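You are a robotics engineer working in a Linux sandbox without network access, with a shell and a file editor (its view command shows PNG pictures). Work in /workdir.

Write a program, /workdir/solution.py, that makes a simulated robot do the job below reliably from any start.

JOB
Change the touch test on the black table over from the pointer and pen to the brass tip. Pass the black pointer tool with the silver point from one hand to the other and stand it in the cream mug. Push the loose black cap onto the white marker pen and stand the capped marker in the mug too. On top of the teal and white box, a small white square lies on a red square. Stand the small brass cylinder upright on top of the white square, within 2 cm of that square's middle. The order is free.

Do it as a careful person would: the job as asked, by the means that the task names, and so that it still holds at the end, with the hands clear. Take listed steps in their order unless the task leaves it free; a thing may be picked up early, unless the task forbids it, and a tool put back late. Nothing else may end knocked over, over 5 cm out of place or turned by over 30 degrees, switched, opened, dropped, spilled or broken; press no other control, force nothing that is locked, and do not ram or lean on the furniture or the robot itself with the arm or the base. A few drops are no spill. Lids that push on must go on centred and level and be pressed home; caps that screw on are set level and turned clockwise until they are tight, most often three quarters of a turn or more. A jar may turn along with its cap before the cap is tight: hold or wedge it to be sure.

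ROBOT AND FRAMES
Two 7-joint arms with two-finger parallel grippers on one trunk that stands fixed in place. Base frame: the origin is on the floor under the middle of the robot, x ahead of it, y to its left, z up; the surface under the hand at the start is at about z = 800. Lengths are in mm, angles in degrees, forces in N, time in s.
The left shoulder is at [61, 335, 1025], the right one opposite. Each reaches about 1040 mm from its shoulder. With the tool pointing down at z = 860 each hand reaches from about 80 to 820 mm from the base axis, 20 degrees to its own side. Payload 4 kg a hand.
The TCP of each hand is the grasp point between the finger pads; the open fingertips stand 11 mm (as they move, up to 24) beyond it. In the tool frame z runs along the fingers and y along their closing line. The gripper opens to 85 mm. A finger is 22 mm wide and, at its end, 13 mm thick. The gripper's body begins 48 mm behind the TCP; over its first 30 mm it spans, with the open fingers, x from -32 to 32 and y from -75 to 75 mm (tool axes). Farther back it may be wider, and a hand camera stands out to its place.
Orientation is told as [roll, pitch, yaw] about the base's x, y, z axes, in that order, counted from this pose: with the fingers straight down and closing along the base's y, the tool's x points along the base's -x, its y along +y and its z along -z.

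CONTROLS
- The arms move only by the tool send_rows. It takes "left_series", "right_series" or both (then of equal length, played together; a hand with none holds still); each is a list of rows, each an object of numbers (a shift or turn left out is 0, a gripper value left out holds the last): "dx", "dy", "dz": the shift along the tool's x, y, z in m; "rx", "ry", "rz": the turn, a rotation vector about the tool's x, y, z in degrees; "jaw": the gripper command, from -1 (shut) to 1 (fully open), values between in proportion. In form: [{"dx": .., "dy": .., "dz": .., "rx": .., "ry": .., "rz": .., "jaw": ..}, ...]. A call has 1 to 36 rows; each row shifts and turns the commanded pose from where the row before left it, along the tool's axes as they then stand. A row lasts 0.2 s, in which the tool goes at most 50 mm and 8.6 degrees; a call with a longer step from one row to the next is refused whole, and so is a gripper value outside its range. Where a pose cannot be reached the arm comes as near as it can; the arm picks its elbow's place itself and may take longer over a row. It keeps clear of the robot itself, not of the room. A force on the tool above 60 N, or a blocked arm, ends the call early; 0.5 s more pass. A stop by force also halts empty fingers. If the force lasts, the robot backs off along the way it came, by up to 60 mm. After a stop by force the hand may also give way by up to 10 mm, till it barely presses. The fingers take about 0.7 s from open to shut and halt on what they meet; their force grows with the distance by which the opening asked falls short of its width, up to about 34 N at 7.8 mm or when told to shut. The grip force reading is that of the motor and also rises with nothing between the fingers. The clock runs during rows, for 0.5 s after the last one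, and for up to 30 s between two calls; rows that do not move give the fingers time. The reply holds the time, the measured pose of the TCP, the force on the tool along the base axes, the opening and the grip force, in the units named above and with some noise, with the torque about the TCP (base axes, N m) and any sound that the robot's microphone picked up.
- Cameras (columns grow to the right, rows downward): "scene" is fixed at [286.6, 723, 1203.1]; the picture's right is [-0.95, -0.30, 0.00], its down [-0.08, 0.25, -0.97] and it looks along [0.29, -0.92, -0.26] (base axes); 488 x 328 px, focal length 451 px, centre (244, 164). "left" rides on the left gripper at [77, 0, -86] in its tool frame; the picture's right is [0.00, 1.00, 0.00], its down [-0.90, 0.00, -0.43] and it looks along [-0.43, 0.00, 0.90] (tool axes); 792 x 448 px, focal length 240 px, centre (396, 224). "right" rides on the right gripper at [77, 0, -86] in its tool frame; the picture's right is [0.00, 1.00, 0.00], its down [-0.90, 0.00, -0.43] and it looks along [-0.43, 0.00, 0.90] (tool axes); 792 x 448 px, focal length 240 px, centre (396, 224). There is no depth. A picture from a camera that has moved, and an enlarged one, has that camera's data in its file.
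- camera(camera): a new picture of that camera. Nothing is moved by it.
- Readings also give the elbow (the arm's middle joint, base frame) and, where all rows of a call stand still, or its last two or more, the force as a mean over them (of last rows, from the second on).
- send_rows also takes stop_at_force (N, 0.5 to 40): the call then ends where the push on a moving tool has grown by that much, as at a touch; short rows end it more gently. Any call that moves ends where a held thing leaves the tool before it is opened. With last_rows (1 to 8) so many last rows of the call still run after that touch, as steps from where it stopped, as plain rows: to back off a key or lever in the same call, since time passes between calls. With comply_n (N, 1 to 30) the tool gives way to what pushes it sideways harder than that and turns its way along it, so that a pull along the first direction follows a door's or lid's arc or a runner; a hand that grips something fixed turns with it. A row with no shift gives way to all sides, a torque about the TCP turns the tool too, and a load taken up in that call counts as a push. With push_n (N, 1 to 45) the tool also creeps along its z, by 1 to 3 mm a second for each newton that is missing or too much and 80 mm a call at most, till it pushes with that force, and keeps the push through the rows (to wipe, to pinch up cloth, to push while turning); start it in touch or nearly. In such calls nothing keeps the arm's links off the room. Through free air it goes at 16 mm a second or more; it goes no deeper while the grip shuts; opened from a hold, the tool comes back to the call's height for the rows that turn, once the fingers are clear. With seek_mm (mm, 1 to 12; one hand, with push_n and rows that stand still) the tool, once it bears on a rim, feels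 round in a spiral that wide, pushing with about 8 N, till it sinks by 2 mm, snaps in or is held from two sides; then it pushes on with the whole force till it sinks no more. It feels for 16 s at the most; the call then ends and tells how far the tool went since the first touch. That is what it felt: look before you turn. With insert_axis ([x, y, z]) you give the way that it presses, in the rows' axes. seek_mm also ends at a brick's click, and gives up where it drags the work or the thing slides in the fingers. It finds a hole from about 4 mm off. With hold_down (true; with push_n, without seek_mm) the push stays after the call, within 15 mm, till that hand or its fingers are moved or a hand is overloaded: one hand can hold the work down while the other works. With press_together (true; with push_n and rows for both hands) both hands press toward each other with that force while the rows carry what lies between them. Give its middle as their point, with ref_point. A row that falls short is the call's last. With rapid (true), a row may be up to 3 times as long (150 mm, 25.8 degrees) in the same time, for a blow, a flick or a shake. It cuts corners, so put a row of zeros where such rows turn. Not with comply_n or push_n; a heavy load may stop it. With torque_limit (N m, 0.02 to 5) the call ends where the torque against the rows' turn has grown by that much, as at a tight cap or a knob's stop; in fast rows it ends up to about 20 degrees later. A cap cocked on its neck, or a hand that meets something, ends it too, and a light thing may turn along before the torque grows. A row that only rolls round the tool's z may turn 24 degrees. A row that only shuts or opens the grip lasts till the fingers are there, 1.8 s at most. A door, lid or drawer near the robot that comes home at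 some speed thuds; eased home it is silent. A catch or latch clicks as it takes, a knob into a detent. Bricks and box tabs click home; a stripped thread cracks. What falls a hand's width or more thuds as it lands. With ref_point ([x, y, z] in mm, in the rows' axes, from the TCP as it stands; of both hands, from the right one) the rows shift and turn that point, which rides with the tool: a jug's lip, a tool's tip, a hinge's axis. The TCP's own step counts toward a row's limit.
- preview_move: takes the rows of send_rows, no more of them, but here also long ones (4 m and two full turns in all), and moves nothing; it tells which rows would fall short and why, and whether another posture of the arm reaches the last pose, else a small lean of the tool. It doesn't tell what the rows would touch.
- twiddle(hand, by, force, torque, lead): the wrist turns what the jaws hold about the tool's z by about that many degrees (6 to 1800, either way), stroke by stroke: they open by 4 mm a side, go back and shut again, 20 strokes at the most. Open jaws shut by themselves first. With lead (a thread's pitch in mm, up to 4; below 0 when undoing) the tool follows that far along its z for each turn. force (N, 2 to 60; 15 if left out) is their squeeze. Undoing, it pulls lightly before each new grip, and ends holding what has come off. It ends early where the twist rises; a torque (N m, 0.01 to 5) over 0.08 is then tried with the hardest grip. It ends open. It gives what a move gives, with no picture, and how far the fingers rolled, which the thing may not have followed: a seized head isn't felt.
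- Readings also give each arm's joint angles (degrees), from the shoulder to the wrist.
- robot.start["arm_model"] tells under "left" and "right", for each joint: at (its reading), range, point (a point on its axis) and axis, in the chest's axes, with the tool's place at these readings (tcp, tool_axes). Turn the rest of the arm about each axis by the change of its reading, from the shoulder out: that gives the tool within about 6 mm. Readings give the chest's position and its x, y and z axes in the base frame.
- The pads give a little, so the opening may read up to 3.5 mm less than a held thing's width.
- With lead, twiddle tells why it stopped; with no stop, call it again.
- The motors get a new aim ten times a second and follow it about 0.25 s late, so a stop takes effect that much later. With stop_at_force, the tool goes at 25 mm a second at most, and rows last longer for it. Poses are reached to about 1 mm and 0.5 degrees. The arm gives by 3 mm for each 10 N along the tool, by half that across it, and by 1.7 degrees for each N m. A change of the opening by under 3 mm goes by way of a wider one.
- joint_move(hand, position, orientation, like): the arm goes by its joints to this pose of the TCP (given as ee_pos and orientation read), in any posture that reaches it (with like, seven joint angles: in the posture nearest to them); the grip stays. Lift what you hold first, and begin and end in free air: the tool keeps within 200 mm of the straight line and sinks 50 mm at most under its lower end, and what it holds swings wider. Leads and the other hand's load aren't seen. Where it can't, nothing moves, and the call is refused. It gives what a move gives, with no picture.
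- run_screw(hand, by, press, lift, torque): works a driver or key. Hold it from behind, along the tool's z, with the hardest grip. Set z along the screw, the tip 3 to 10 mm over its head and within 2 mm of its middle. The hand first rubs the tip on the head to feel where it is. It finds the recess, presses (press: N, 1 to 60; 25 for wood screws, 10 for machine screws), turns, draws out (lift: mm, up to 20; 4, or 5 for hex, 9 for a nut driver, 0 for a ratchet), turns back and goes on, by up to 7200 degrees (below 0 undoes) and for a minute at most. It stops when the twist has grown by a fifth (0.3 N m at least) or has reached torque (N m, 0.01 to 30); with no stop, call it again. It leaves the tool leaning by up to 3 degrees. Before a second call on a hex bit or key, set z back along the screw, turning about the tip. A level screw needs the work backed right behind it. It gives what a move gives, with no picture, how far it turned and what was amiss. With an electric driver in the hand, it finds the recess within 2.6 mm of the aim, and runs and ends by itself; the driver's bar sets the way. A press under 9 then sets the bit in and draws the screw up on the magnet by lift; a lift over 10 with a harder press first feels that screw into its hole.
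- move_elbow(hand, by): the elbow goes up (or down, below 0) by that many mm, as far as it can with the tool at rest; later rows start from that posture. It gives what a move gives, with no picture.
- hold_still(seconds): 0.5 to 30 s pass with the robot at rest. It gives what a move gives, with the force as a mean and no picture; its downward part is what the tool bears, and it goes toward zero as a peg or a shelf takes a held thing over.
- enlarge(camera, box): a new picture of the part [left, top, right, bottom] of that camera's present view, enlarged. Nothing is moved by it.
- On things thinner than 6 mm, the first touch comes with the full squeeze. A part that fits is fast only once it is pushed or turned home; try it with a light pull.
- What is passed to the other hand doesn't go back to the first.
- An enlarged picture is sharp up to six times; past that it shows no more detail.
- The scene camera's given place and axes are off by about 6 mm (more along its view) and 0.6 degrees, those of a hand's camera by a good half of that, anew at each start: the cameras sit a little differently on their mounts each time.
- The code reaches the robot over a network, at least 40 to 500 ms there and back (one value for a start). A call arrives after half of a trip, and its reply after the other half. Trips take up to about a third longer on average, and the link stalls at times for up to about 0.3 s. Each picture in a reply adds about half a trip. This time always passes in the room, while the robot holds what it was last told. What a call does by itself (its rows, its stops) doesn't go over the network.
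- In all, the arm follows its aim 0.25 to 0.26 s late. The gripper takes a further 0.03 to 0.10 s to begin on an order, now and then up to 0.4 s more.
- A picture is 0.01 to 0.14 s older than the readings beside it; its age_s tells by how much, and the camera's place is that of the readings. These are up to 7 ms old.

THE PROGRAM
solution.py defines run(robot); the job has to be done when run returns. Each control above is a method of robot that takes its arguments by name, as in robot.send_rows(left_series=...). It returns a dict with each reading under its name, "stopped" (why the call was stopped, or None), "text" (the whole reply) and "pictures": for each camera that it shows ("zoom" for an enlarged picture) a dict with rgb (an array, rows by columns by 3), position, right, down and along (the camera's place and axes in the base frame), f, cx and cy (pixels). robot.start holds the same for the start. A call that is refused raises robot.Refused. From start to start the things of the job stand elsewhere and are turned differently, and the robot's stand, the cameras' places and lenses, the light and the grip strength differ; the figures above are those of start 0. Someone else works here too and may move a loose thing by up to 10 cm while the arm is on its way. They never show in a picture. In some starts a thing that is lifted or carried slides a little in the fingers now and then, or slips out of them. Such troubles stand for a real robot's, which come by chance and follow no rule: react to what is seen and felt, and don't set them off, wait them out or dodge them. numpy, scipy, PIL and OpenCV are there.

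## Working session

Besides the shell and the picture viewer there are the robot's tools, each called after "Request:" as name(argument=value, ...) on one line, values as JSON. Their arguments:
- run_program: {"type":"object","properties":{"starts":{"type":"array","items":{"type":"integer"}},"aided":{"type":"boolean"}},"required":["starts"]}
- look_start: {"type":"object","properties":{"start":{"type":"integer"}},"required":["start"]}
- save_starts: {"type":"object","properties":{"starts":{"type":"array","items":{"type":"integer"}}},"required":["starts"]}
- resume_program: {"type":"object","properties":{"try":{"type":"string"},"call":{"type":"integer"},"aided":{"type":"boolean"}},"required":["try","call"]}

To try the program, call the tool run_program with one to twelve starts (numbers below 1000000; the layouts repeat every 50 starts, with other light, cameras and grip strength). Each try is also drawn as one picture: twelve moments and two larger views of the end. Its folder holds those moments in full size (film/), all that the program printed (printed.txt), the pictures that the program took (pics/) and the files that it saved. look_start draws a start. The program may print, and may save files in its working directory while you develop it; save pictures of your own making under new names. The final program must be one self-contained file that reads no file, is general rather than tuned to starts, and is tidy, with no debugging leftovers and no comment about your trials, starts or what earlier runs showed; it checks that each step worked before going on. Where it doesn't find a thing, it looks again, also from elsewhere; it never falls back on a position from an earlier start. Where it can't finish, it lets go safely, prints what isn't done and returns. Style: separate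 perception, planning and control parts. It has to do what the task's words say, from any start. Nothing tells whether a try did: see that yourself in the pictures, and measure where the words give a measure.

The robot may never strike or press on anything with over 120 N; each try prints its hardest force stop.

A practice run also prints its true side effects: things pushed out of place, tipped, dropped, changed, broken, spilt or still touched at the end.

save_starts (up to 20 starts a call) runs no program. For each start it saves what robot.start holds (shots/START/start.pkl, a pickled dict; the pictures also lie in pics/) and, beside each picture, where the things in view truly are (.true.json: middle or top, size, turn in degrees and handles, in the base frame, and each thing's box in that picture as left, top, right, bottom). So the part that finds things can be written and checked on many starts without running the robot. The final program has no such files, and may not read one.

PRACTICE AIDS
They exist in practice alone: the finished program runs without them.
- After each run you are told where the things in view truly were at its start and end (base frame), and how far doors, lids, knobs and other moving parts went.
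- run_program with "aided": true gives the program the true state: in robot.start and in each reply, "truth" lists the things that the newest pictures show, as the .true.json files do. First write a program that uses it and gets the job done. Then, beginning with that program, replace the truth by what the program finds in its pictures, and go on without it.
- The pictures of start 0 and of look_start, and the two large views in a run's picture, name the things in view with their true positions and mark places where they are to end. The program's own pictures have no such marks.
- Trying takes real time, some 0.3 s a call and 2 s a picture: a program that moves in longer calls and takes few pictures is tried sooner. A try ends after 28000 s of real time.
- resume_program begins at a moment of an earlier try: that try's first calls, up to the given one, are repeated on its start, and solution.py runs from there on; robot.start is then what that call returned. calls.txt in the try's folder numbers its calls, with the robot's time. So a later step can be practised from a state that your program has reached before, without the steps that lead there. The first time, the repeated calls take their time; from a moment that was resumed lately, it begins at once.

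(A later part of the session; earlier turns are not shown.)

```bash
cd /workdir; cat parts/32_plans.py
```

```text
# --- ways through free air -------------------------------------------------------------

HOME = {hand: tool_pose((465, 300 * SIDE[hand], 950), 15, -30 * SIDE[hand], -30 * SIDE[hand]) for hand in HANDS}
WAITING = {hand: tool_pose((410, 170 * SIDE[hand], 885), 5, 0, -30 * SIDE[hand]) for hand in HANDS}
ASIDE = {hand: tool_pose((380, 465 * SIDE[hand], 1045), 5, 10 * SIDE[hand], 0) for hand in HANDS}


def glide(hand, waypoints, step=35.0, turn_step=8.0):
    """Closely spaced poses through the waypoints, along which lean and twist change evenly."""
    poses = [waypoints[0]]
    for ends in map(np.array, zip(waypoints, waypoints[1:])):
        state = np.column_stack([ends[:, :3, 3], swing(ends[:, :3, 2]), twist_of(hand, ends)])
        change = state[1] - state[0]
        turning = np.linalg.norm(change[3:6]) + abs(change[6])
        count = int(max(np.linalg.norm(change[:3]) / step, turning / turn_step)) + 1
        states = state[0] + np.linspace(0, 1, count + 1)[1:, None] * change
        poses.extend(make_pose(states[:, :3], rotation(states[:, 3:6]) @ rotation(states[:, 6:] * Z) @ WORKING_AXES))
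    return np.array(poses)


def threaded(hand, start, goal, toll, step=20.0, patience=900):
    """Waypoints of a search in short steps through tight places; toll(poses) is the cost of passing them."""
    turning = glide(hand, [start, goal], turn_step=2.0)[:, :3, :3]
    moves = np.column_stack(grid(*[(-1, 0, 1)] * 3))
    queue, seen = [(0.0, 0.0, ((0, 0, 0),))], {(0, 0, 0)}

    def poses_at(cells):
        points = start[:3, 3] + step * np.array(cells)
        gone, left = (np.linalg.norm(points - end[:3, 3], axis=1) for end in (start, goal))
        share = ramp(gone / (gone + left + 1e-9), 0.3, 0.7)
        return make_pose(points, turning[np.round(share * (len(turning) - 1)).astype(int)]), left / step

    while queue and patience:
        _, cost, way = heapq.heappop(queue)
        if poses_at(way[-1:])[1][0] < 1:
            return [*poses_at(way)[0], goal]
        cells = [cell for cell in map(tuple, way[-1] + moves) if cell not in seen]
        seen.update(cells)
        if cells:
            poses, left = poses_at(cells)
            costs = cost + np.linalg.norm(np.subtract(cells, way[-1]), axis=1) * (1 + toll(poses))
            for k in np.flatnonzero(np.isfinite(costs)):
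                heapq.heappush(queue, (costs[k] + 3 * left[k], costs[k], (*way, cells[k])))
        patience -= 1
    return [start, goal]


def routes(hand, start, goal, spheres, solids):
    """Lists of waypoints that lead clear from start to goal, the best first."""
    def raised(pose, z):
        return shifted(pose, max(z - pose[2, 3], 0) * Z)

    def plain_gaps(poses):
        return np.minimum(clearance(poses, spheres, solids, hand), table_gap(poses, spheres) + 5)

    def gaps_at(poses):
        """Gaps, with the tightness of either end excused close to that end."""
        return plain_gaps(poses) + sum(excused * (distance_between(poses, end) < 45) for end, excused in ends)

    def cost_of(waypoints):
        poses = glide(hand, waypoints, 15.0, 4.0)
        gaps, awkward = gaps_at(poses), np.minimum(strain(hand, poses, slack=1.08), 20).max()
        return len(poses) / 80 + crowding(gaps.min(), 30) + crowding(gaps, 40).mean() + awkward / 4

    first, last = plain_gaps(np.array([start, goal]))
    if last <= 0:
        return []
    ends = [(start, max(4 - first, 0)), (goal, max(4 - last, 0))]
    options = [[start, goal]]
    for z in (930, 990, 1050, 1110):
        up, over = raised(start, z), raised(goal, z)
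        options += [[start, up, over, goal], [start, up, raised(HOME[hand], z), over, goal],
                    [start, up, make_pose(over[:3, 3], up[:3, :3]), over, goal],
                    [start, up, make_pose(up[:3, 3], over[:3, :3]), over, goal]]
    costs = [cost_of(waypoints) for waypoints in options]
    if min(costs) > 1.8:
        def toll(poses):
            return 4 * crowding(gaps_at(poses) - 2, 30) + strain(hand, poses, slack=1.04)

        tight_first = first < last
        way = threaded(hand, *((start, goal) if tight_first else (goal, start)), toll)
        options.append(way if tight_first else way[::-1])
        costs.append(cost_of(options[-1]))
    return [options[k] for k in np.argsort(costs) if np.isfinite(costs[k])]


# --- choosing where a hand goes --------------------------------------------------------

@dataclass
class Plan:
    """A hand pauses at hover and then works at tool: it takes a thing with grip, or pushes it by stroke."""
    hand: str
    cost: float
    hover: np.ndarray
    tool: np.ndarray
    opening: float = None
    grip: np.ndarray = None
    stroke: np.ndarray = None
    partner: "Plan" = None


def best_first(costs, further, batch=200, most=6000):
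    """(index, cost) in about rising order; the further, dearer cost is worked out batch by batch."""
    order = np.argsort(costs)[:min(np.isfinite(costs).sum(), most)]
    waiting = []
    for start in range(0, len(order), batch):
        indices = order[start:start + batch]
        waiting = sorted(waiting + [w for w in zip(costs[indices] + further(indices), indices) if np.isfinite(w[0])])
        while waiting and waiting[0][0] < costs[indices[-1]] + 0.4 * (1 + start / batch):
            yield waiting.pop(0)[::-1]
    yield from (w[::-1] for w in waiting)


def cheapest_first(series):
    """Several series of plans, merged into one."""
    return heapq.merge(*series, key=lambda plan: plan.cost)


def backed_off(tools, distance):
    """Tool poses drawn back halfway between their own axis and straight up."""
    return shifted(tools, distance * unit(Z - tools[..., :3, 2]))


def rolls_of(shape):
    return np.arange(0, 360, 90 if shape is POINTER else 15)


def grasps(shape, stations, slants, favourite, sides=(0, 180)):
    """Tool poses in a thing's frame with their costs.

    The pads meet the axis at a station, a depth behind the fingertips; the tool is slanted
    against the axis, and its camera is toward the back end (side 0) or the front end (180).
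    """
    station, slant, depth, side, roll = grid(stations, slants, (-2, 0, 2, 4, 6.5, 9, 12), sides, rolls_of(shape))
    overlap = depth * np.sin(np.radians(slant)) + 11 * np.abs(np.cos(np.radians(slant)))
    frames = (turn(Z, roll) @ make_pose(np.outer(station, Z)) @ turn(Y, slant) @ turn(Z, side)
              @ make_pose(np.outer(depth - fingertip(2 * shape.radius), Z)))
    costs = ((station - favourite[0]) / 25) ** 2 + ((slant - favourite[1]) / 45) ** 2 + (12 - depth) / 12
    firm = overlap > (1.5 if shape is POINTER else 3.5)
    return frames[firm], (costs + np.maximum(6.5 - overlap, 0) / 4)[firm]


def from_either_end(shape, choices):
    frames, costs = choices
    return np.concatenate([frames, shape.reversal @ frames]), np.tile(costs, 2)


END_SLANTS = (30, 40, 50, 60)
ANY_SLANTS = np.arange(20, 161, 10)
POINTER_FRONT = grasps(POINTER, (48, 56), ANY_SLANTS[2:-2], (56, 95))
POINTER_BUTT = grasps(POINTER, (12,), END_SLANTS, (12, 45))
MARKER_MIDDLE = grasps(MARKER, (30, 45, 58), (60, 75, 90, 105), (55, 85), sides=(180,))
CAP_END = grasps(CAP, (10,), (15, 25, 35, 45, 55), (10, 35))
CAPPED_END = from_either_end(CAPPED, grasps(CAPPED, (16,), END_SLANTS, (16, 45)))
BRASS_TOP = grasps(BRASS, (15,), END_SLANTS, (15, 42))
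ANYHOW = {POINTER: grasps(POINTER, (14, 28, 42, 56), ANY_SLANTS, (42, 90)),
          MARKER: grasps(MARKER, (20, 50, 80), ANY_SLANTS, (55, 90)),
          CAPPED: grasps(CAPPED, (40, 71, 102), ANY_SLANTS, (71, 90)),
          CAP: grasps(CAP, (12, 21, 30), ANY_SLANTS, (15, 75)),
          BRASS: grasps(BRASS, (9, 20, 31), np.arange(0, 181, 10), (20, 90))}
REGRASP_COST = 2.5


def pick_plans(scene, hand, now, shape, choices):
    """Ways to pick up a resting thing. Closing askew, the fingers turn, roll or tip it into line."""
    pose, width = scene.poses[shape], 2 * shape.radius
    frames, costs = choices
    lies = abs(pose[2, 2]) < 0.5
    usable = np.flatnonzero(table_gap(pose @ frames, hand_spheres(width)) > 1.5)
    index, skew, roll, spare = grid(usable, np.arange(-48, 49, 12) if lies else (-20, -10, 0, 10, 20),
                                    (-16, -8, 0, 8, 16) if lies and shape is POINTER else (0,), (6, 12))
    frames, costs = frames[index.astype(int)], costs[index.astype(int)]
    openings = 2 * (shape.radius + spare + 11 * np.abs(np.sin(np.radians(skew)))) / np.cos(np.radians(skew))
    openings = np.minimum(4 * np.ceil(openings / 4), FULL_OPENING)
    aligned = pose @ frames
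    pivots = Z if lies else np.cross(aligned[:, :3, 1], Z)
    tools = turned_about(pose @ turn(Z, roll) @ frames, along(aligned, fingertip(width) - 8), skew[:, None] * pivots)
    hovers = backed_off(tools, 70)
    costs = (costs + (skew / 30) ** 2 + 0.4 * (spare < 10) + 12 * tools[:, 2, 1] ** 2 + distance_between(hovers, now) / 1500
             + np.maximum(strain(hand, tools), strain(hand, hovers)))
    for opening in np.unique(openings):
        group = (openings == opening) & np.isfinite(costs)
        costs[group] += crowding(table_gap(tools[group], hand_spheres(opening)) - 1.5, 2.0) / 3
    solids, itself = scene.solids(without=shape), thing_solids(shape, pose, margin=1.0)

    def further(indices):
        extra = np.zeros(len(indices))
        for opening in np.unique(openings[indices]):
            group = openings[indices] == opening
            way = np.stack([backed_off(tools[indices[group]], distance) for distance in (0, 20, 45, 70)])
            spheres = hand_spheres(opening)
            gaps = clearance(way, spheres, solids, hand)
            gaps[0] = np.minimum(gaps[0], clearance(way[0], hand_spheres(width), solids))
            extra[group] = (crowding(np.minimum(gaps.min(0) + 4, gaps[-1]), 24.0) + 3 * (gaps.min(0) < 0)
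                            + crowding(clearance(way[:2], spheres, itself).min(0), 3.0))
        return extra

    for k, cost in best_first(costs, further):
        yield Plan(hand, cost, hovers[k], tools[k], openings[k], inverse(frames[k]))


SHOVE = 55.0


def shoves(shape, pose):
    """Pushes along the table: where each meets a thing, its direction and about where it leaves the thing."""
    lies = abs(pose[2, 2]) < 0.5
    ahead, half = (heading(bearing(pose[:3, 2])), shape.length / 2) if lies else (X, shape.radius)
    middle = shape.middle(pose)
    for lengthwise in (ahead, -ahead):
        across = np.cross(Z, lengthwise)
        yield middle - half * lengthwise, lengthwise, shifted(pose, SHOVE * lengthwise)
        yield middle - shape.radius * across, across, shifted(pose, SHOVE * across)
        for end in (-1, 1) if half > 40 else ():
            turned = turned_about(pose, middle - 0.5 * end * half * lengthwise, 36.0 * end * Z)
            yield middle + 0.7 * end * half * lengthwise - shape.radius * across, across, turned


def awkwardness(scene, hand, shape, pose):
    """The cost of picking a thing up from a pose; if it cannot be done, more the farther out and tighter it lies."""
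    scene = copy.copy(scene)
    scene.poses = {**scene.poses, shape: pose}
    gap = clearance(pose[None], load_spheres(Load(shape, np.eye(4))), scene.solids(without=shape))[0]
    hopeless = 12 + np.linalg.norm(shape.middle(pose) - HOME[hand][:3, 3]) / 50 - gap / 10
    plans = pick_plans(scene, hand, HOME[hand], shape, ANYHOW[shape])
    return next((plan.cost for plan in plans), hopeless) if gap > -6 else np.inf


def shove_plans(scene, hand, shape):
    """Ways to push a thing with shut fingers from where it cannot be grasped to a better place."""
    tilt, azimuth, twist, standoff = grid(np.arange(5, 66, 12), np.arange(-180, 180, 20), np.arange(-135, 136, 22.5), (22, 42))
    spheres, pose = hand_spheres(0), scene.poses[shape]
    tools = tool_pose(np.zeros(3), tilt, azimuth, twist)
    tools = shifted(tools, -along(tools, fingertip(0)))
    rise = 3 - table_gap(shifted(tools, TABLE_Z * Z), spheres)
    solids, itself = scene.solids(without=shape), thing_solids(shape, pose)

    def plans(point, direction, outcome):
        starts = shifted(tools, point * (1, 1, 0) + np.outer(TABLE_Z + rise, Z) - np.outer(standoff, direction))
        strokes, hovers = np.outer(standoff - 12 + SHOVE, direction), shifted(starts, 70 * Z)
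        costs = np.max([strain(hand, poses) for poses in (hovers, starts, shifted(starts, strokes))], 0)
        costs += np.where(rise < 16, rise / 10 + standoff / 40, np.inf)

        def further(indices):
            down = np.stack([shifted(starts[indices], z * Z) for z in (0, 20, 45, 70)])
            onward = np.stack([shifted(starts[indices], share * strokes[indices]) for share in (0.33, 0.67, 1.0)])
            return (crowding(clearance(np.concatenate([down, onward]), spheres, solids, hand).min(0))
                    + crowding(clearance(down, spheres, itself).min(0), 2.0))

        for k, cost in best_first(costs + awkwardness(scene, hand, shape, outcome), further):
            yield Plan(hand, cost, hovers[k], starts[k], 2.0, stroke=strokes[k])

    return cheapest_first(plans(*shove) for shove in shoves(shape, pose))


def put_plans(scene, hand, now, load, goals, costs, rise):
    """Ways to lower a held thing by rise to one of the goal poses and to draw the hand back."""
    width = 2 * load.shape.radius
    closed, opened = hand_spheres(width), hand_spheres(width + 16)
    core = load_spheres(load) - (0, 0, 0, 6)    # the load itself may brush past what is in its way
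    tools = goals @ inverse(load.grip)
    short = np.maximum(-table_gap(tools, closed), 0)
    tools = shifted(tools, np.outer(short, Z))
    hovers = shifted(tools, rise * Z)
    costs = (costs + np.maximum(strain(hand, tools), strain(hand, hovers)) + distance_between(hovers, now) / 500
             + np.where(short < 15, short / 3, np.inf))
    solids = scene.solids()

    def further(indices):
        down = np.stack([shifted(tools[indices], z * Z) for z in np.linspace(10, rise, 2 + int(rise / 30))])
        back = np.stack([backed_off(tools[indices], distance) for distance in (0, 60)])
        return (crowding(clearance(down, closed, solids, hand).min(0), 10.0)
                + 3 * crowding(clearance(down, core, solids).min(0), 11.0)
                + crowding(clearance(back, opened, solids, hand).min(0)))

    for k, cost in best_first(costs, further, batch=120):
        yield Plan(hand, cost, hovers[k], tools[k], width + 16)


def upright_goals(shape, front_down, feet, leans):
    """Poses that stand a thing on one end at each foot with its lean, at all yaws."""
    index, yaw = grid(range(len(feet)), np.arange(0, 360, 10))
    index = index.astype(int)
    goals = make_pose(feet[index], rotation(leans[index])) @ turn(Z, yaw) @ standing(shape.length).pose
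    return (goals if front_down else goals @ shape.reversal), index


def fit_to_stand(hand, shape, choices, foot):
    """The grasps, each with the least strain of standing the thing at foot added to its cost."""
    frames, costs = choices
    goals = make_pose(foot) @ turn(Z, np.arange(0, 360, 15)) @ standing(shape.length).pose
    upended = np.where(frames[:, 2:3, 2:3] > 0, frames, shape.reversal @ frames)
    camera_low = upended[:, 2, 0] > 0
    return frames, costs + strain(hand, goals @ upended[:, None]).min(1) + 0.7 * camera_low


def square_goals(scene):
    goals, index = upright_goals(BRASS, True, scene.poses[WHITE_SQUARE][None, :3, 3], np.zeros((1, 3)))
    return goals, np.zeros(len(index))


def mug_goals(scene, load, avoided=()):
    """Poses in the mug that lean toward its wall, away from the spots where the thing was stopped."""
    side, offset, lean = grid(np.arange(0, 360, 30), (4, 10, 15, 20, 23), (0, 4, 8))
    feet = along(scene.poses[MUG], MUG_DEPTH) + heading(side) * offset[:, None]
    leans = np.cross(Z, heading(side)) * lean[:, None]
    costs = (8 - lean) / 20 + sum(2 * (np.linalg.norm((feet - spot)[:, :2], axis=1) < 12) for spot in avoided)
    fits = offset + MUG_DEPTH * np.tan(np.radians(lean)) + load.shape.radius < MUG_BORE - 3
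    goals, index = upright_goals(load.shape, load.grip[2, 2] > 0, feet[fits], leans[fits])
    return goals, costs[fits][index]


def room_round(scene, points):
    """How far it is from points on the table to whatever stands there."""
    column = np.array([(0, 0, 15, 0), (0, 0, 60, 0)], float)
    return clearance(make_pose(points), column, scene.solids(), far=200.0)


def table_goals(scene, taker, load, choices):
    """Poses on free parts of the table from which a hand can take the thing up again in a chosen way."""
    shape, (frames, prices) = load.shape, choices
    x, y, yaw = grid((440, 500, 560, 620, 680), np.arange(-300, 121, 60), np.arange(0, 360, 15))
    places = make_pose(np.column_stack([x, y, np.full(len(x), TABLE_Z)])) @ turn(Z, yaw)
    room = 2 * crowding(room_round(scene, places[:, :3, 3]) - shape.length / 2, 70)
    goals, costs = [], []
    for rest in shape.rests:
        tools = shifted(rest.pose, TABLE_Z * Z) @ frames
        level = (table_gap(tools, hand_spheres(2 * shape.radius)) > 1.5) & (np.abs(tools[:, 2, 1]) < 0.1)
        few = np.flatnonzero(level)[np.argsort(prices[level])[:12]]
        tools = (places @ rest.pose)[:, None] @ frames[few]
        efforts = strain(taker, tools) + prices[few]
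        again = np.full(len(places), 5.0)
        if len(few):
            easiest = tools[np.arange(len(places)), efforts.argmin(1)]
            gaps = clearance(easiest, hand_spheres(2 * shape.radius + 24), scene.solids(), taker)
            again = np.minimum(again, efforts.min(1) + crowding(gaps - 10, 30))
        for roll, pitch in itertools.product(rolls_of(shape), (0, -18, 18)) if rest.period else [(0, 0)]:
            on_one_end = turned_about(rest.pose, along(rest.pose, shape.length * (pitch < 0)), -pitch * Y)
            goals.append(places @ on_one_end @ turn(Z, roll))
            costs.append(again + room + abs(pitch) / 6 + 1.5 * (rest is not shape.rests[0]))
    return np.concatenate(goals), np.concatenate(costs)


def meeting_tools(scene, holder):
    """Tool poses low over a free part of the table between the arms, with their costs."""
    x, y = grid((420, 470, 520), np.arange(-150, 101, 50))
    spots = np.column_stack([x, y, np.full(len(x), TABLE_Z)])
    prices = np.abs(x - 470) / 300 + np.abs(y) / 200 + 2 * np.maximum(1 - room_round(scene, spots) / 130, 0)
    spot, height, tilt, azimuth, twist = grid(np.argsort(prices)[:2], (110, 170), np.arange(15, 91, 15),
                                              np.arange(-120, 121, 20), np.arange(-135, 136, 15))
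    spot = spot.astype(int)
    tools = tool_pose(spots[spot] + np.outer(height, Z), tilt, azimuth, twist)
    costs = strain(holder, tools) + (height - 110) / 150 + 3 * np.maximum(tools[:, 2, 1] ** 2 - 0.5, 0)
    best = np.argsort(costs)[:2500]
    return tools[best], costs[best]


def meeting_plans(scene, holder, load, choices, backs, opening, brought=None):
    """Ways for the other hand, open that wide or bringing a load, to meet a held thing in the air.

    The choices are its tool poses in the thing's frame, and backs the shifts from them to its hover.
    """
    partner, (frames, prices) = OTHER[holder], choices
    width, spheres = 2 * load.shape.radius, hand_spheres(opening)
    near, off = load.grip @ frames, load.grip @ shifted(frames, backs)
    in_the_way = hand_solids(np.eye(4), width + 16) + hand_solids(make_pose(-30 * Z), width + 16)
    prices = prices + crowding(clearance(np.stack([near, (near + off) / 2, off]), spheres, in_the_way).min(0))
    kept = np.argsort(prices)[:min(np.isfinite(prices).sum(), 32)]

    tools, own = meeting_tools(scene, holder)
    meets = tools[:, None] @ near[kept]
    apart = (along(tools, -WRIST_TO_TCP)[:, None, 1] - along(meets, -WRIST_TO_TCP)[..., 1]) * SIDE[holder]
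    costs = (own[:, None] + prices[kept] + strain(partner, meets) + crowding(apart - 150, 280)).ravel()
    solids = scene.solids()

    def poses_of(indices):
        tool, choice = tools[indices // len(kept)], kept[indices % len(kept)]
        return tool, tool @ near[choice], tool @ off[choice]

    def further(indices):
        tool, meet, hover = poses_of(indices)
        extra = strain(partner, hover) / 2 + strain(holder, tool @ make_pose(-70 * Z)) / 2
        for hand, poses, body in ((holder, tool, hand_spheres(width, load)), (partner, meet, spheres),
                                  (partner, hover, hand_spheres(opening, brought))):
            extra += crowding(np.minimum(clearance(poses, body, solids, hand), table_gap(poses, body)) - 10, 30)
        return extra

    for k, cost in best_first(costs, further, batch=120):
        tool, meet, hover = poses_of(k)
        yield Plan(holder, cost, tool, tool, partner=Plan(partner, cost, hover, meet, opening, inverse(meet) @ tool @ load.grip))


def handover_plans(scene, giver, load):
    frames, costs = fit_to_stand(OTHER[giver], POINTER, POINTER_BUTT, along(scene.poses[MUG], MUG_DEPTH))
    return meeting_plans(scene, giver, load, (frames, costs), -60 * frames[:, :3, 2], 2 * POINTER.radius + 22)


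CAP_STANDOFF, PEEK_DEPTH = 38.0, 32.0


def seated(roll):
    """The cap's pose on the marker."""
    return make_pose(CAPPED.length * Z) @ turn(Z, roll) @ turn(X, 180)


def peek_shift(tools, axis):
    """From where the cap is home to ahead of the nib and aside; PEEK_DEPTH farther in, both cameras see both things."""
    return CAP_STANDOFF * axis - 35 * unit(tools[..., :3, 0] - (tools[..., :3, 0] @ axis)[..., None] * axis)


def capping_plans(scene, holder, marker, cap):
    frames = seated(rolls_of(CAP)) @ inverse(cap.grip)
    in_line = np.abs((marker.grip @ frames)[:, 1, 1])    # crossed hands see each other's load from the side
    return meeting_plans(scene, holder, marker, (frames, 3 * in_line ** 2), peek_shift(frames, Z), 2 * CAP.radius, cap)


def look_plans(hand, now, point, spheres, solids, screens, facing=None, used=(), slant=75):
    """Poses from which the hand's camera sees a point past the screens.

    It should look along facing (either way), if that is given, not from an eye used before,
    and not much more than slant from straight down.
    """
    tilt, azimuth, twist, distance = grid(np.arange(5, 80, 12.5), np.arange(-180, 180, 20),
                                          np.arange(-90, 91, 30), (220, 300, 400))
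    tools = tool_pose(np.zeros(3), tilt, azimuth, twist)
    sights = tools[:, :3, :3] @ SIGHT
    eyes = point - distance[:, None] * sights
    tools = shifted(tools, eyes - tools[:, :3, :3] @ CAMERA_PLACE)
    costs = (strain(hand, tools) + distance / 300 + distance_between(tools, now) / 700
             + crowding(table_gap(tools, spheres) - 30, 40) + (np.maximum(angle_between(-Z, sights) - slant, 0) / 12) ** 2)
    if facing is not None:
        costs += 3 * (1 - np.abs(sights @ facing))
    for eye in used:
        costs += 3 * np.maximum(1 - angle_between(-sights, eye - point) / 50, 0)

    def further(indices):
        reaches = np.arange(40, 380, 12)
        beads = np.array([(*(CAMERA_PLACE + reach * SIGHT), 8.0) for reach in reaches])
        hidden = [clearance(tools[k][None], beads[reaches < distance[k] - 50], screens)[0] < 0 for k in indices]
        return crowding(clearance(tools[indices], spheres, solids, hand, 60.0) - 15, 40) + 3.0 * np.array(hidden)

    for k, cost in best_first(costs, further, batch=80):
        yield Plan(hand, cost, tools[k], tools[k])
```

```bash
cd /workdir; cat parts/60_job.py; cat parts/40_control.py
```

```text
# ======================================================================================
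# The job
# ======================================================================================

LEAST_IN_MUG_SCORE = {POINTER: 0.12, CAPPED: 0.17}
SQUARE_TOLERANCE = 12.0
ROUNDS, TRIES, MOST_KNOCKS = 5, 3, 2


def exists(plans, limit=9.0):
    return any(plan.cost < limit for plan in itertools.islice(plans, 1))


class Job(Skills):
    """The three tasks. Each goes on from the present state, so that it can be called again after trouble."""

    def __init__(self, robot):
        super().__init__(robot)
        self.receiver = None
        self.capped = False
        self.blocked_spots = []
        self.front_down = {}    # which way round each thing has been carried to the mug

    def take_stock(self):
        views = self.survey()
        self.recognise(BOX, views, BOX_AREA)
        self.find(BOX)
        self.recognise(WHITE_SQUARE, views, around(self.scene.poses[BOX][:3, 3], 150))
        for shape in (MUG, MARKER, POINTER, BRASS, CAP):
            self.recognise(shape, views, WORK_AREA)

    def free_hands(self, *needed):
        for hand, load in list(self.scene.loads.items()):
            if load.shape not in needed:
                self.set_aside(hand)

    # The mug

    def mug_floor(self):
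        self.find(MUG)
        return along(self.scene.poses[MUG], MUG_DEPTH)

    def mug_plans(self, hand, load):
        goals, costs = mug_goals(self.scene, load, self.blocked_spots)
        return put_plans(self.scene, hand, self.arms.tool(hand), load, goals, costs, MUG_DEPTH + 35)

    def check_mug(self, shape):
        """Look into the mug from several sides; returns whether a thing stands in it."""
        top, wides, views = self.mug_floor() + (MUG_DEPTH + 20) * Z, [], []
        for _ in range(4):
            hand = self.peer_at(top, used=[view.eye for view in wides], slant=38)
            wides.append(self.eyes.wide(hand))
            views += self.eyes.close(wides[-1], outline_points(MUG, self.scene.poses[MUG]), 50.0)
            if len(views) < 2:
                continue
            self.confirm(MUG, wides[-2:])
            pose, score = fit_in_mug(shape, self.scene.poses[MUG], views[-2:], self.front_down[shape])
            if score > LEAST_IN_MUG_SCORE[shape]:
                self.scene.poses[shape] = pose
                self.scene.last_seen.pop(shape, None)
                self.placed.add(shape)
                return True
        return False

    def stand_in_mug(self, shape, hands, ends, helpers=()):
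        floor = self.mug_floor()
        if shape in self.front_down and shape in self.scene.last_seen:
            self.attempt(self.find, shape)
            if shape not in self.scene.poses and self.check_mug(shape):
                return
        hand = self.take(shape, hands, lambda h: fit_to_stand(h, shape, ends, floor),
                         lambda h, load: exists(self.mug_plans(h, load)), helpers)
        load = self.scene.loads[hand]
        self.front_down[shape] = load.grip[2, 2] > 0
        plan = self.bring_over(hand, MUG, lambda: self.mug_plans(hand, load))
        short = self.lower(plan)
        foot = along(self.held_pose(hand), shape.length * self.front_down[shape])
        self.recognise(MUG, [self.eyes.wide(OTHER[hand])], around(self.mug_floor(), 120))
        if short > 12 or np.linalg.norm((foot - self.mug_floor())[:2]) > MUG_BORE:
            self.blocked_spots.append(foot)
            self.arms.move(hand, [plan.hover])
            raise Trouble(f"the {shape.name} did not go down into the mug")
        self.let_go(plan)
        self.blocked_spots.clear()
        self.scene.forget(shape)
        if not self.check_mug(shape):
            raise Trouble(f"the {shape.name} is not to be seen in the mug")

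    def stow_pointer(self):
        self.free_hands(POINTER)
        self.mug_floor()
        if self.receiver is None:
            hands = [self.first_hand[POINTER]] if POINTER in self.first_hand else HANDS
            giver = self.take(POINTER, hands, lambda _: POINTER_FRONT,
                              lambda hand, load: exists(handover_plans(self.scene, hand, load)))
            load = self.take_over_pointer(giver)
            self.receiver = OTHER[giver]
            self.hand_on(giver, load)
        self.stand_in_mug(POINTER, [self.receiver], POINTER_BUTT)

    def cap_grasps(self, hand):
        """Grasps of the cap's closed end with which the capped marker can be stood in the mug."""
        frames, costs = CAP_END
        return frames, fit_to_stand(hand, CAPPED, (seated(0.0) @ frames, costs), self.mug_floor())[1]

    def find_cap_mouth(self):
        """Look at one end of the cap to see whether it is the open one."""
        cap = self.scene.poses[CAP]
        hand = self.peer_at(CAP.middle(cap), facing=cap[:3, 2])
        views = self.look(hand, CAP, cap)
        self.confirm(CAP, views)
        cap = self.scene.poses[CAP]
        facing = cap if (views[0].eye - CAP.middle(cap)) @ cap[:3, 2] > 0 else cap @ CAP.reversal
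        self.scene.poses[CAP] = facing if shows_mouth(facing, views[-1]) else facing @ CAP.reversal

    def choose_cap_hand(self):
        def effort(hand):
            ways = (self.ways_to_take(CAP, [hand], self.cap_grasps),
                    self.ways_to_take(MARKER, [OTHER[hand]], lambda _: MARKER_MIDDLE))
            return sum(next((plan.cost for plan in way), 20.0) for way in ways)

        held = self.scene.holder(CAP) or OTHER.get(self.scene.holder(MARKER))
        if held:
            return held
        self.find(MARKER)
        return min(HANDS, key=effort)

    def stow_marker(self):
        self.free_hands(MARKER, CAP, CAPPED)
        if not self.capped:
            if self.scene.holder(CAP) is None:
                self.find(CAP)
                if CAP in self.first_hand or abs(self.scene.poses[CAP][2, 2]) < 0.9:
                    self.find_cap_mouth()
            cap_hand = self.choose_cap_hand()
            marker_hand = OTHER[cap_hand]
            self.take(CAP, [cap_hand], self.cap_grasps,
                      lambda _, load: load.grip[2, 2] > 0.1 and load.is_firm(), [marker_hand])
            cap = self.scene.loads[cap_hand]
            self.take(MARKER, [marker_hand], lambda _: MARKER_MIDDLE,
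                      lambda hand, load: exists(capping_plans(self.scene, hand, load, cap)), [cap_hand])
            if self.scene.holder(CAP) is None:
                return
            load = self.put_cap_on(marker_hand)
            self.capped = True
            self.hand_on(marker_hand, load)
        self.stand_in_mug(CAPPED, HANDS, CAPPED_END)

    # The white square

    def square_plans(self, hand, load):
        return put_plans(self.scene, hand, self.arms.tool(hand), load, *square_goals(self.scene), 35)

    def brass_is_set(self):
        if BRASS not in self.scene.poses:
            return False
        brass, square = self.scene.poses[BRASS], self.scene.poses[WHITE_SQUARE]
        offset = BRASS.middle(brass) - square[:3, 3] - BRASS.length / 2 * Z
        return abs(brass[2, 2]) > 0.95 and abs(offset[2]) < 3 and np.linalg.norm(offset) < SQUARE_TOLERANCE

    def check_square(self):
        """Look whether the brass cylinder stands on the white square."""
        square = self.scene.poses[WHITE_SQUARE][:3, 3]
        self.scene.poses[BRASS] = make_pose(square) @ BRASS.rests[0].pose
        self.placed.discard(BRASS)
        hand = self.peer_at(square + 20 * Z, slant=45)
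        views = self.look(hand, BRASS, self.scene.poses[BRASS])
        self.confirm(BRASS, views)
        self.confirm(WHITE_SQUARE, views)
        if self.brass_is_set():
            self.placed.add(BRASS)

    def clear_mug_side(self):
        """Set the brass cylinder first if it stands where a filled mug would be in the hand's way."""
        poses = self.scene.poses
        if {MUG, BRASS} <= set(poses) and np.linalg.norm(MUG.middle(poses[MUG]) - BRASS.middle(poses[BRASS])) < 160:
            self.set_brass()
            self.placed.discard(BRASS)    # it is looked at again at the end

    def set_brass(self):
        self.free_hands(BRASS)
        self.find(WHITE_SQUARE)
        if self.scene.holder(BRASS) is None:
            self.find(BRASS)
        if not self.brass_is_set():
            square = self.scene.poses[WHITE_SQUARE][:3, 3]
            hand = self.take(BRASS, HANDS, lambda h: fit_to_stand(h, BRASS, BRASS_TOP, square),
                             lambda h, load: exists(self.square_plans(h, load)))
            plan = self.bring_over(hand, WHITE_SQUARE, lambda: self.square_plans(hand, self.scene.loads[hand]))
            if abs(self.lower(plan)) > 8:
                self.arms.move(hand, [plan.hover])
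                raise Trouble("the brass cylinder did not come down on the white square")
            self.let_go(plan)
        self.check_square()

    # The whole

    def attempt(self, step, *arguments):
        try:
            step(*arguments)
        except (Trouble, Knock, self.arms.robot.Refused) as trouble:
            self.note_losses()
            print("Trouble:", trouble)

    def release(self, hand):
        """Set down whatever a hand still holds, if need be right where the hand is."""
        self.attempt(self.set_aside, hand)
        if self.scene.loads.pop(hand, None):
            tool = self.arms.tool(hand)
            self.arms.feel(hand, shifted(tool, (TABLE_Z - tool[2, 3]) * Z), 3.0)
            self.arms.set_opening(hand, self.arms.opening(hand) + 20)
            self.back_off(hand)

    def do(self):
        tasks = {POINTER: (self.stow_pointer, "the pointer is not passed over and standing in the mug"),
                 CAPPED: (self.stow_marker, "the marker is not capped and standing in the mug"),
                 BRASS: (self.set_brass, "the brass cylinder is not standing on the white square")}
        self.attempt(self.take_stock)
        self.attempt(self.clear_mug_side)
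        for _ in range(ROUNDS if BOX in self.scene.poses else 0):
            for shape, (task, _) in tasks.items():
                for _ in range(TRIES):
                    if shape not in self.placed and self.arms.knocks < MOST_KNOCKS:
                        self.attempt(task)
                self.attempt(self.free_hands)
                if shape not in self.placed:
                    self.attempt(self.regroup)
            if self.placed == set(tasks) or self.arms.knocks >= MOST_KNOCKS:
                break
        for hand in HANDS:
            self.attempt(self.release, hand)
        for hand in HANDS:
            self.attempt(self.go_home, hand)
        missing = [report for shape, (_, report) in tasks.items() if shape not in self.placed]
        print("Not done: " + "; ".join(missing) if missing else "Done.")


def run(robot):
    Job(robot).do()
# ======================================================================================
# Control
# ======================================================================================

class Trouble(Exception):
    """A step did not go as planned."""


class NoWay(Trouble):
    """None of the plans for a step can be carried out."""


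class Knock(Exception):
    """A hand ran into something."""


def rows_along(poses):
    steps = inverse(poses[:-1]) @ poses[1:]
    values = np.hstack([steps[:, :3, 3] / 1000, Rotation.from_matrix(steps[:, :3, :3]).as_rotvec(degrees=True)])
    return [dict(zip(("dx", "dy", "dz", "rx", "ry", "rz"), row)) for row in values.tolist()]


def jaw_for(opening):
    return float(np.clip(2 * opening / FULL_OPENING - 1, -1, 1))


class Arms:
    """The two arms: their latest readings and the poses that they were last told to go to."""

    MOST_ROWS = 36
    STILL = {"dx": 0.0}

    def __init__(self, robot):
        self.robot, self.reply = robot, robot.start
        self.aims = {hand: self.tool(hand) for hand in HANDS}
        self.paths = {hand: aim[None] for hand, aim in self.aims.items()}
        self.sounds, self.knocks = "", 0

    def tool(self, hand):
        turned = Rotation.from_euler("xyz", self.reply[f"{hand}_orientation"], degrees=True).as_matrix()
        return make_pose(self.reply[f"{hand}_ee_pos"], turned @ READING_AXES)

    def opening(self, hand):
        return float(self.reply[f"{hand}_gripper_width"])

    def force(self, hand):
        return np.array(self.reply.get(f"{hand}_mean force", self.reply[f"{hand}_ft_force"]), float)

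    def elbow(self, hand):
        return np.array(self.reply[f"{hand}_elbow"], float)

    def just_passed(self, hand):
        """The pose on its latest path that a hand had a moment before it stopped."""
        path = self.paths[hand]
        return path[max(np.argmin(distance_between(path, self.tool(hand))) - 2, 0)]

    def send(self, paths, opening=None, pause=1, **options):
        """Take one or both hands through poses and pause for some rows; returns why they stopped early, or None."""
        self.paths.update({hand: np.array([self.aims[hand], *path]) for hand, path in paths.items()})
        series = {hand: rows_along(self.paths[hand]) for hand in paths}
        if opening is not None:
            for rows in series.values():
                rows[0]["jaw"] = jaw_for(opening)
        length = max(map(len, series.values())) + pause
        for start in range(0, length, self.MOST_ROWS):
            part = {f"{hand}_series": (rows + [self.STILL] * length)[:length][start:start + self.MOST_ROWS]
                    for hand, rows in series.items()}
            self.reply = self.robot.send_rows(**part, **options)
            self.sounds += "".join(line for line in self.reply["text"].splitlines() if line.startswith("heard"))
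            if self.reply["stopped"]:
                break
        for hand, path in paths.items():
            arrived = not self.reply["stopped"] and distance_between(self.tool(hand), path[-1]) < 15
            self.aims[hand] = path[-1] if arrived else self.tool(hand)
        if "passed its limit" in str(self.reply["stopped"]):
            self.knocks += 1
            raise Knock(self.reply["stopped"])
        return self.reply["stopped"]

    def path(self, hand, waypoints, step=35.0):
        return glide(hand, [self.aims[hand], *waypoints], step)[1:]

    def can_follow(self, hand, waypoints):
        poses = glide(hand, [self.aims[hand], *waypoints], 60.0, 15.0)
        poses = poses[np.unique(np.linspace(0, len(poses) - 1, self.MOST_ROWS + 1).round().astype(int))]
        try:
            return "fall short" not in self.robot.preview_move(**{f"{hand}_series": rows_along(poses)})["text"]
        except self.robot.Refused:
            return False

    def move(self, hand, waypoints, opening=None, step=15.0):
        stopped = self.send({hand: self.path(hand, waypoints, step)}, opening)
        if stopped or distance_between(self.tool(hand), waypoints[-1]) > 25:
            raise Trouble(f"the {hand} hand did not get through: {stopped or 'it fell short'}")

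    def settle(self, hand, goal):
        """Take out what is left between the hand and its goal."""
        for _ in range(2):
            if distance_between(self.tool(hand), goal, lever=40.0) > 1.5:
                self.aims[hand] = self.tool(hand)
                self.move(hand, [goal])

    def feel(self, hand, goal, force, gently=0.0):
        """Go slowly and straight to a goal, most slowly for the last mm; returns whether something was met."""
        way = goal[:3, 3] - self.aims[hand][:3, 3]
        almost = shifted(goal, -unit(way) * min(gently, np.linalg.norm(way)))
        path = [*self.path(hand, [almost], 5.0), *glide(hand, [almost, goal], 1.6)[1:]]
        return bool(self.send({hand: path}, stop_at_force=force))

    def nudge(self, hand, by):
        self.send({hand: [shifted(self.aims[hand], by)]}, pause=3)

    def set_opening(self, hand, opening):
        self.send({hand: [self.aims[hand]]}, opening)

    def unwind(self, hand):
        """Bring an arm whose shoulder is much twisted into a plain elbow-up posture; its hand must be in free air."""
        angles, reply = self.reply[f"{hand}_joint angles"], self.reply
        if abs(angles[2]) > 40:
            swivel = -SIDE[hand] * bearing(along(self.tool(hand), -WRIST_TO_TCP) - SHOULDER[hand])
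            like = [float(swivel), 15, 0, angles[3], 0, angles[5], angles[6]]
            with contextlib.suppress(self.robot.Refused):
                self.reply = self.robot.joint_move(hand=hand, position=reply[f"{hand}_ee_pos"],
                                                   orientation=reply[f"{hand}_orientation"], like=like)
            self.aims[hand] = self.tool(hand)

    def wait(self):
        self.reply = self.robot.hold_still(seconds=0.8)


class Eyes:
    """The two hand cameras."""

    def __init__(self, arms):
        self.arms = arms
        self.mount_errors = {hand: np.eye(4) for hand in HANDS}
        self.latest = {}

    def view(self, hand, picture):
        view = View(picture, hand, {h: (self.arms.tool(h), self.arms.opening(h)) for h in HANDS})
        view.correct(self.mount_errors[hand])
        return view

    def wide(self, hand):
        self.latest[hand] = self.view(hand, self.arms.robot.camera(camera=hand)["pictures"][hand])
        return self.latest[hand]

    def is_current(self, view):
        """Whether this is a wide view from where its camera still is."""
        return view is self.latest.get(view.hand) and distance_between(view.hands[view.hand][0], self.arms.tool(view.hand)) < 1

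    def close(self, wide, points, margin=15.0):
        """An enlarged view round these points, as a list that is empty if the wide view does not hold them."""
        size = np.array(wide.rgb.shape[1::-1])
        pixels = wide.project(points)
        pixels = pixels[np.all((pixels > 0) & (pixels < size), -1)]
        if len(pixels) < 0.4 * len(points):
            return []
        needed = np.ptp(pixels, axis=0) + 2 * margin / wide.pixel_size(points.mean(0))
        extent = size * np.clip(np.max(needed / size), 1 / 5, 1)
        corner = np.clip((pixels.min(0) + pixels.max(0) - extent) / 2, 0, size - extent)
        box = np.concatenate([corner, corner + extent]).round().astype(int).tolist()
        return [self.view(wide.hand, self.arms.robot.enlarge(camera=wide.hand, box=box)["pictures"]["zoom"])]
```

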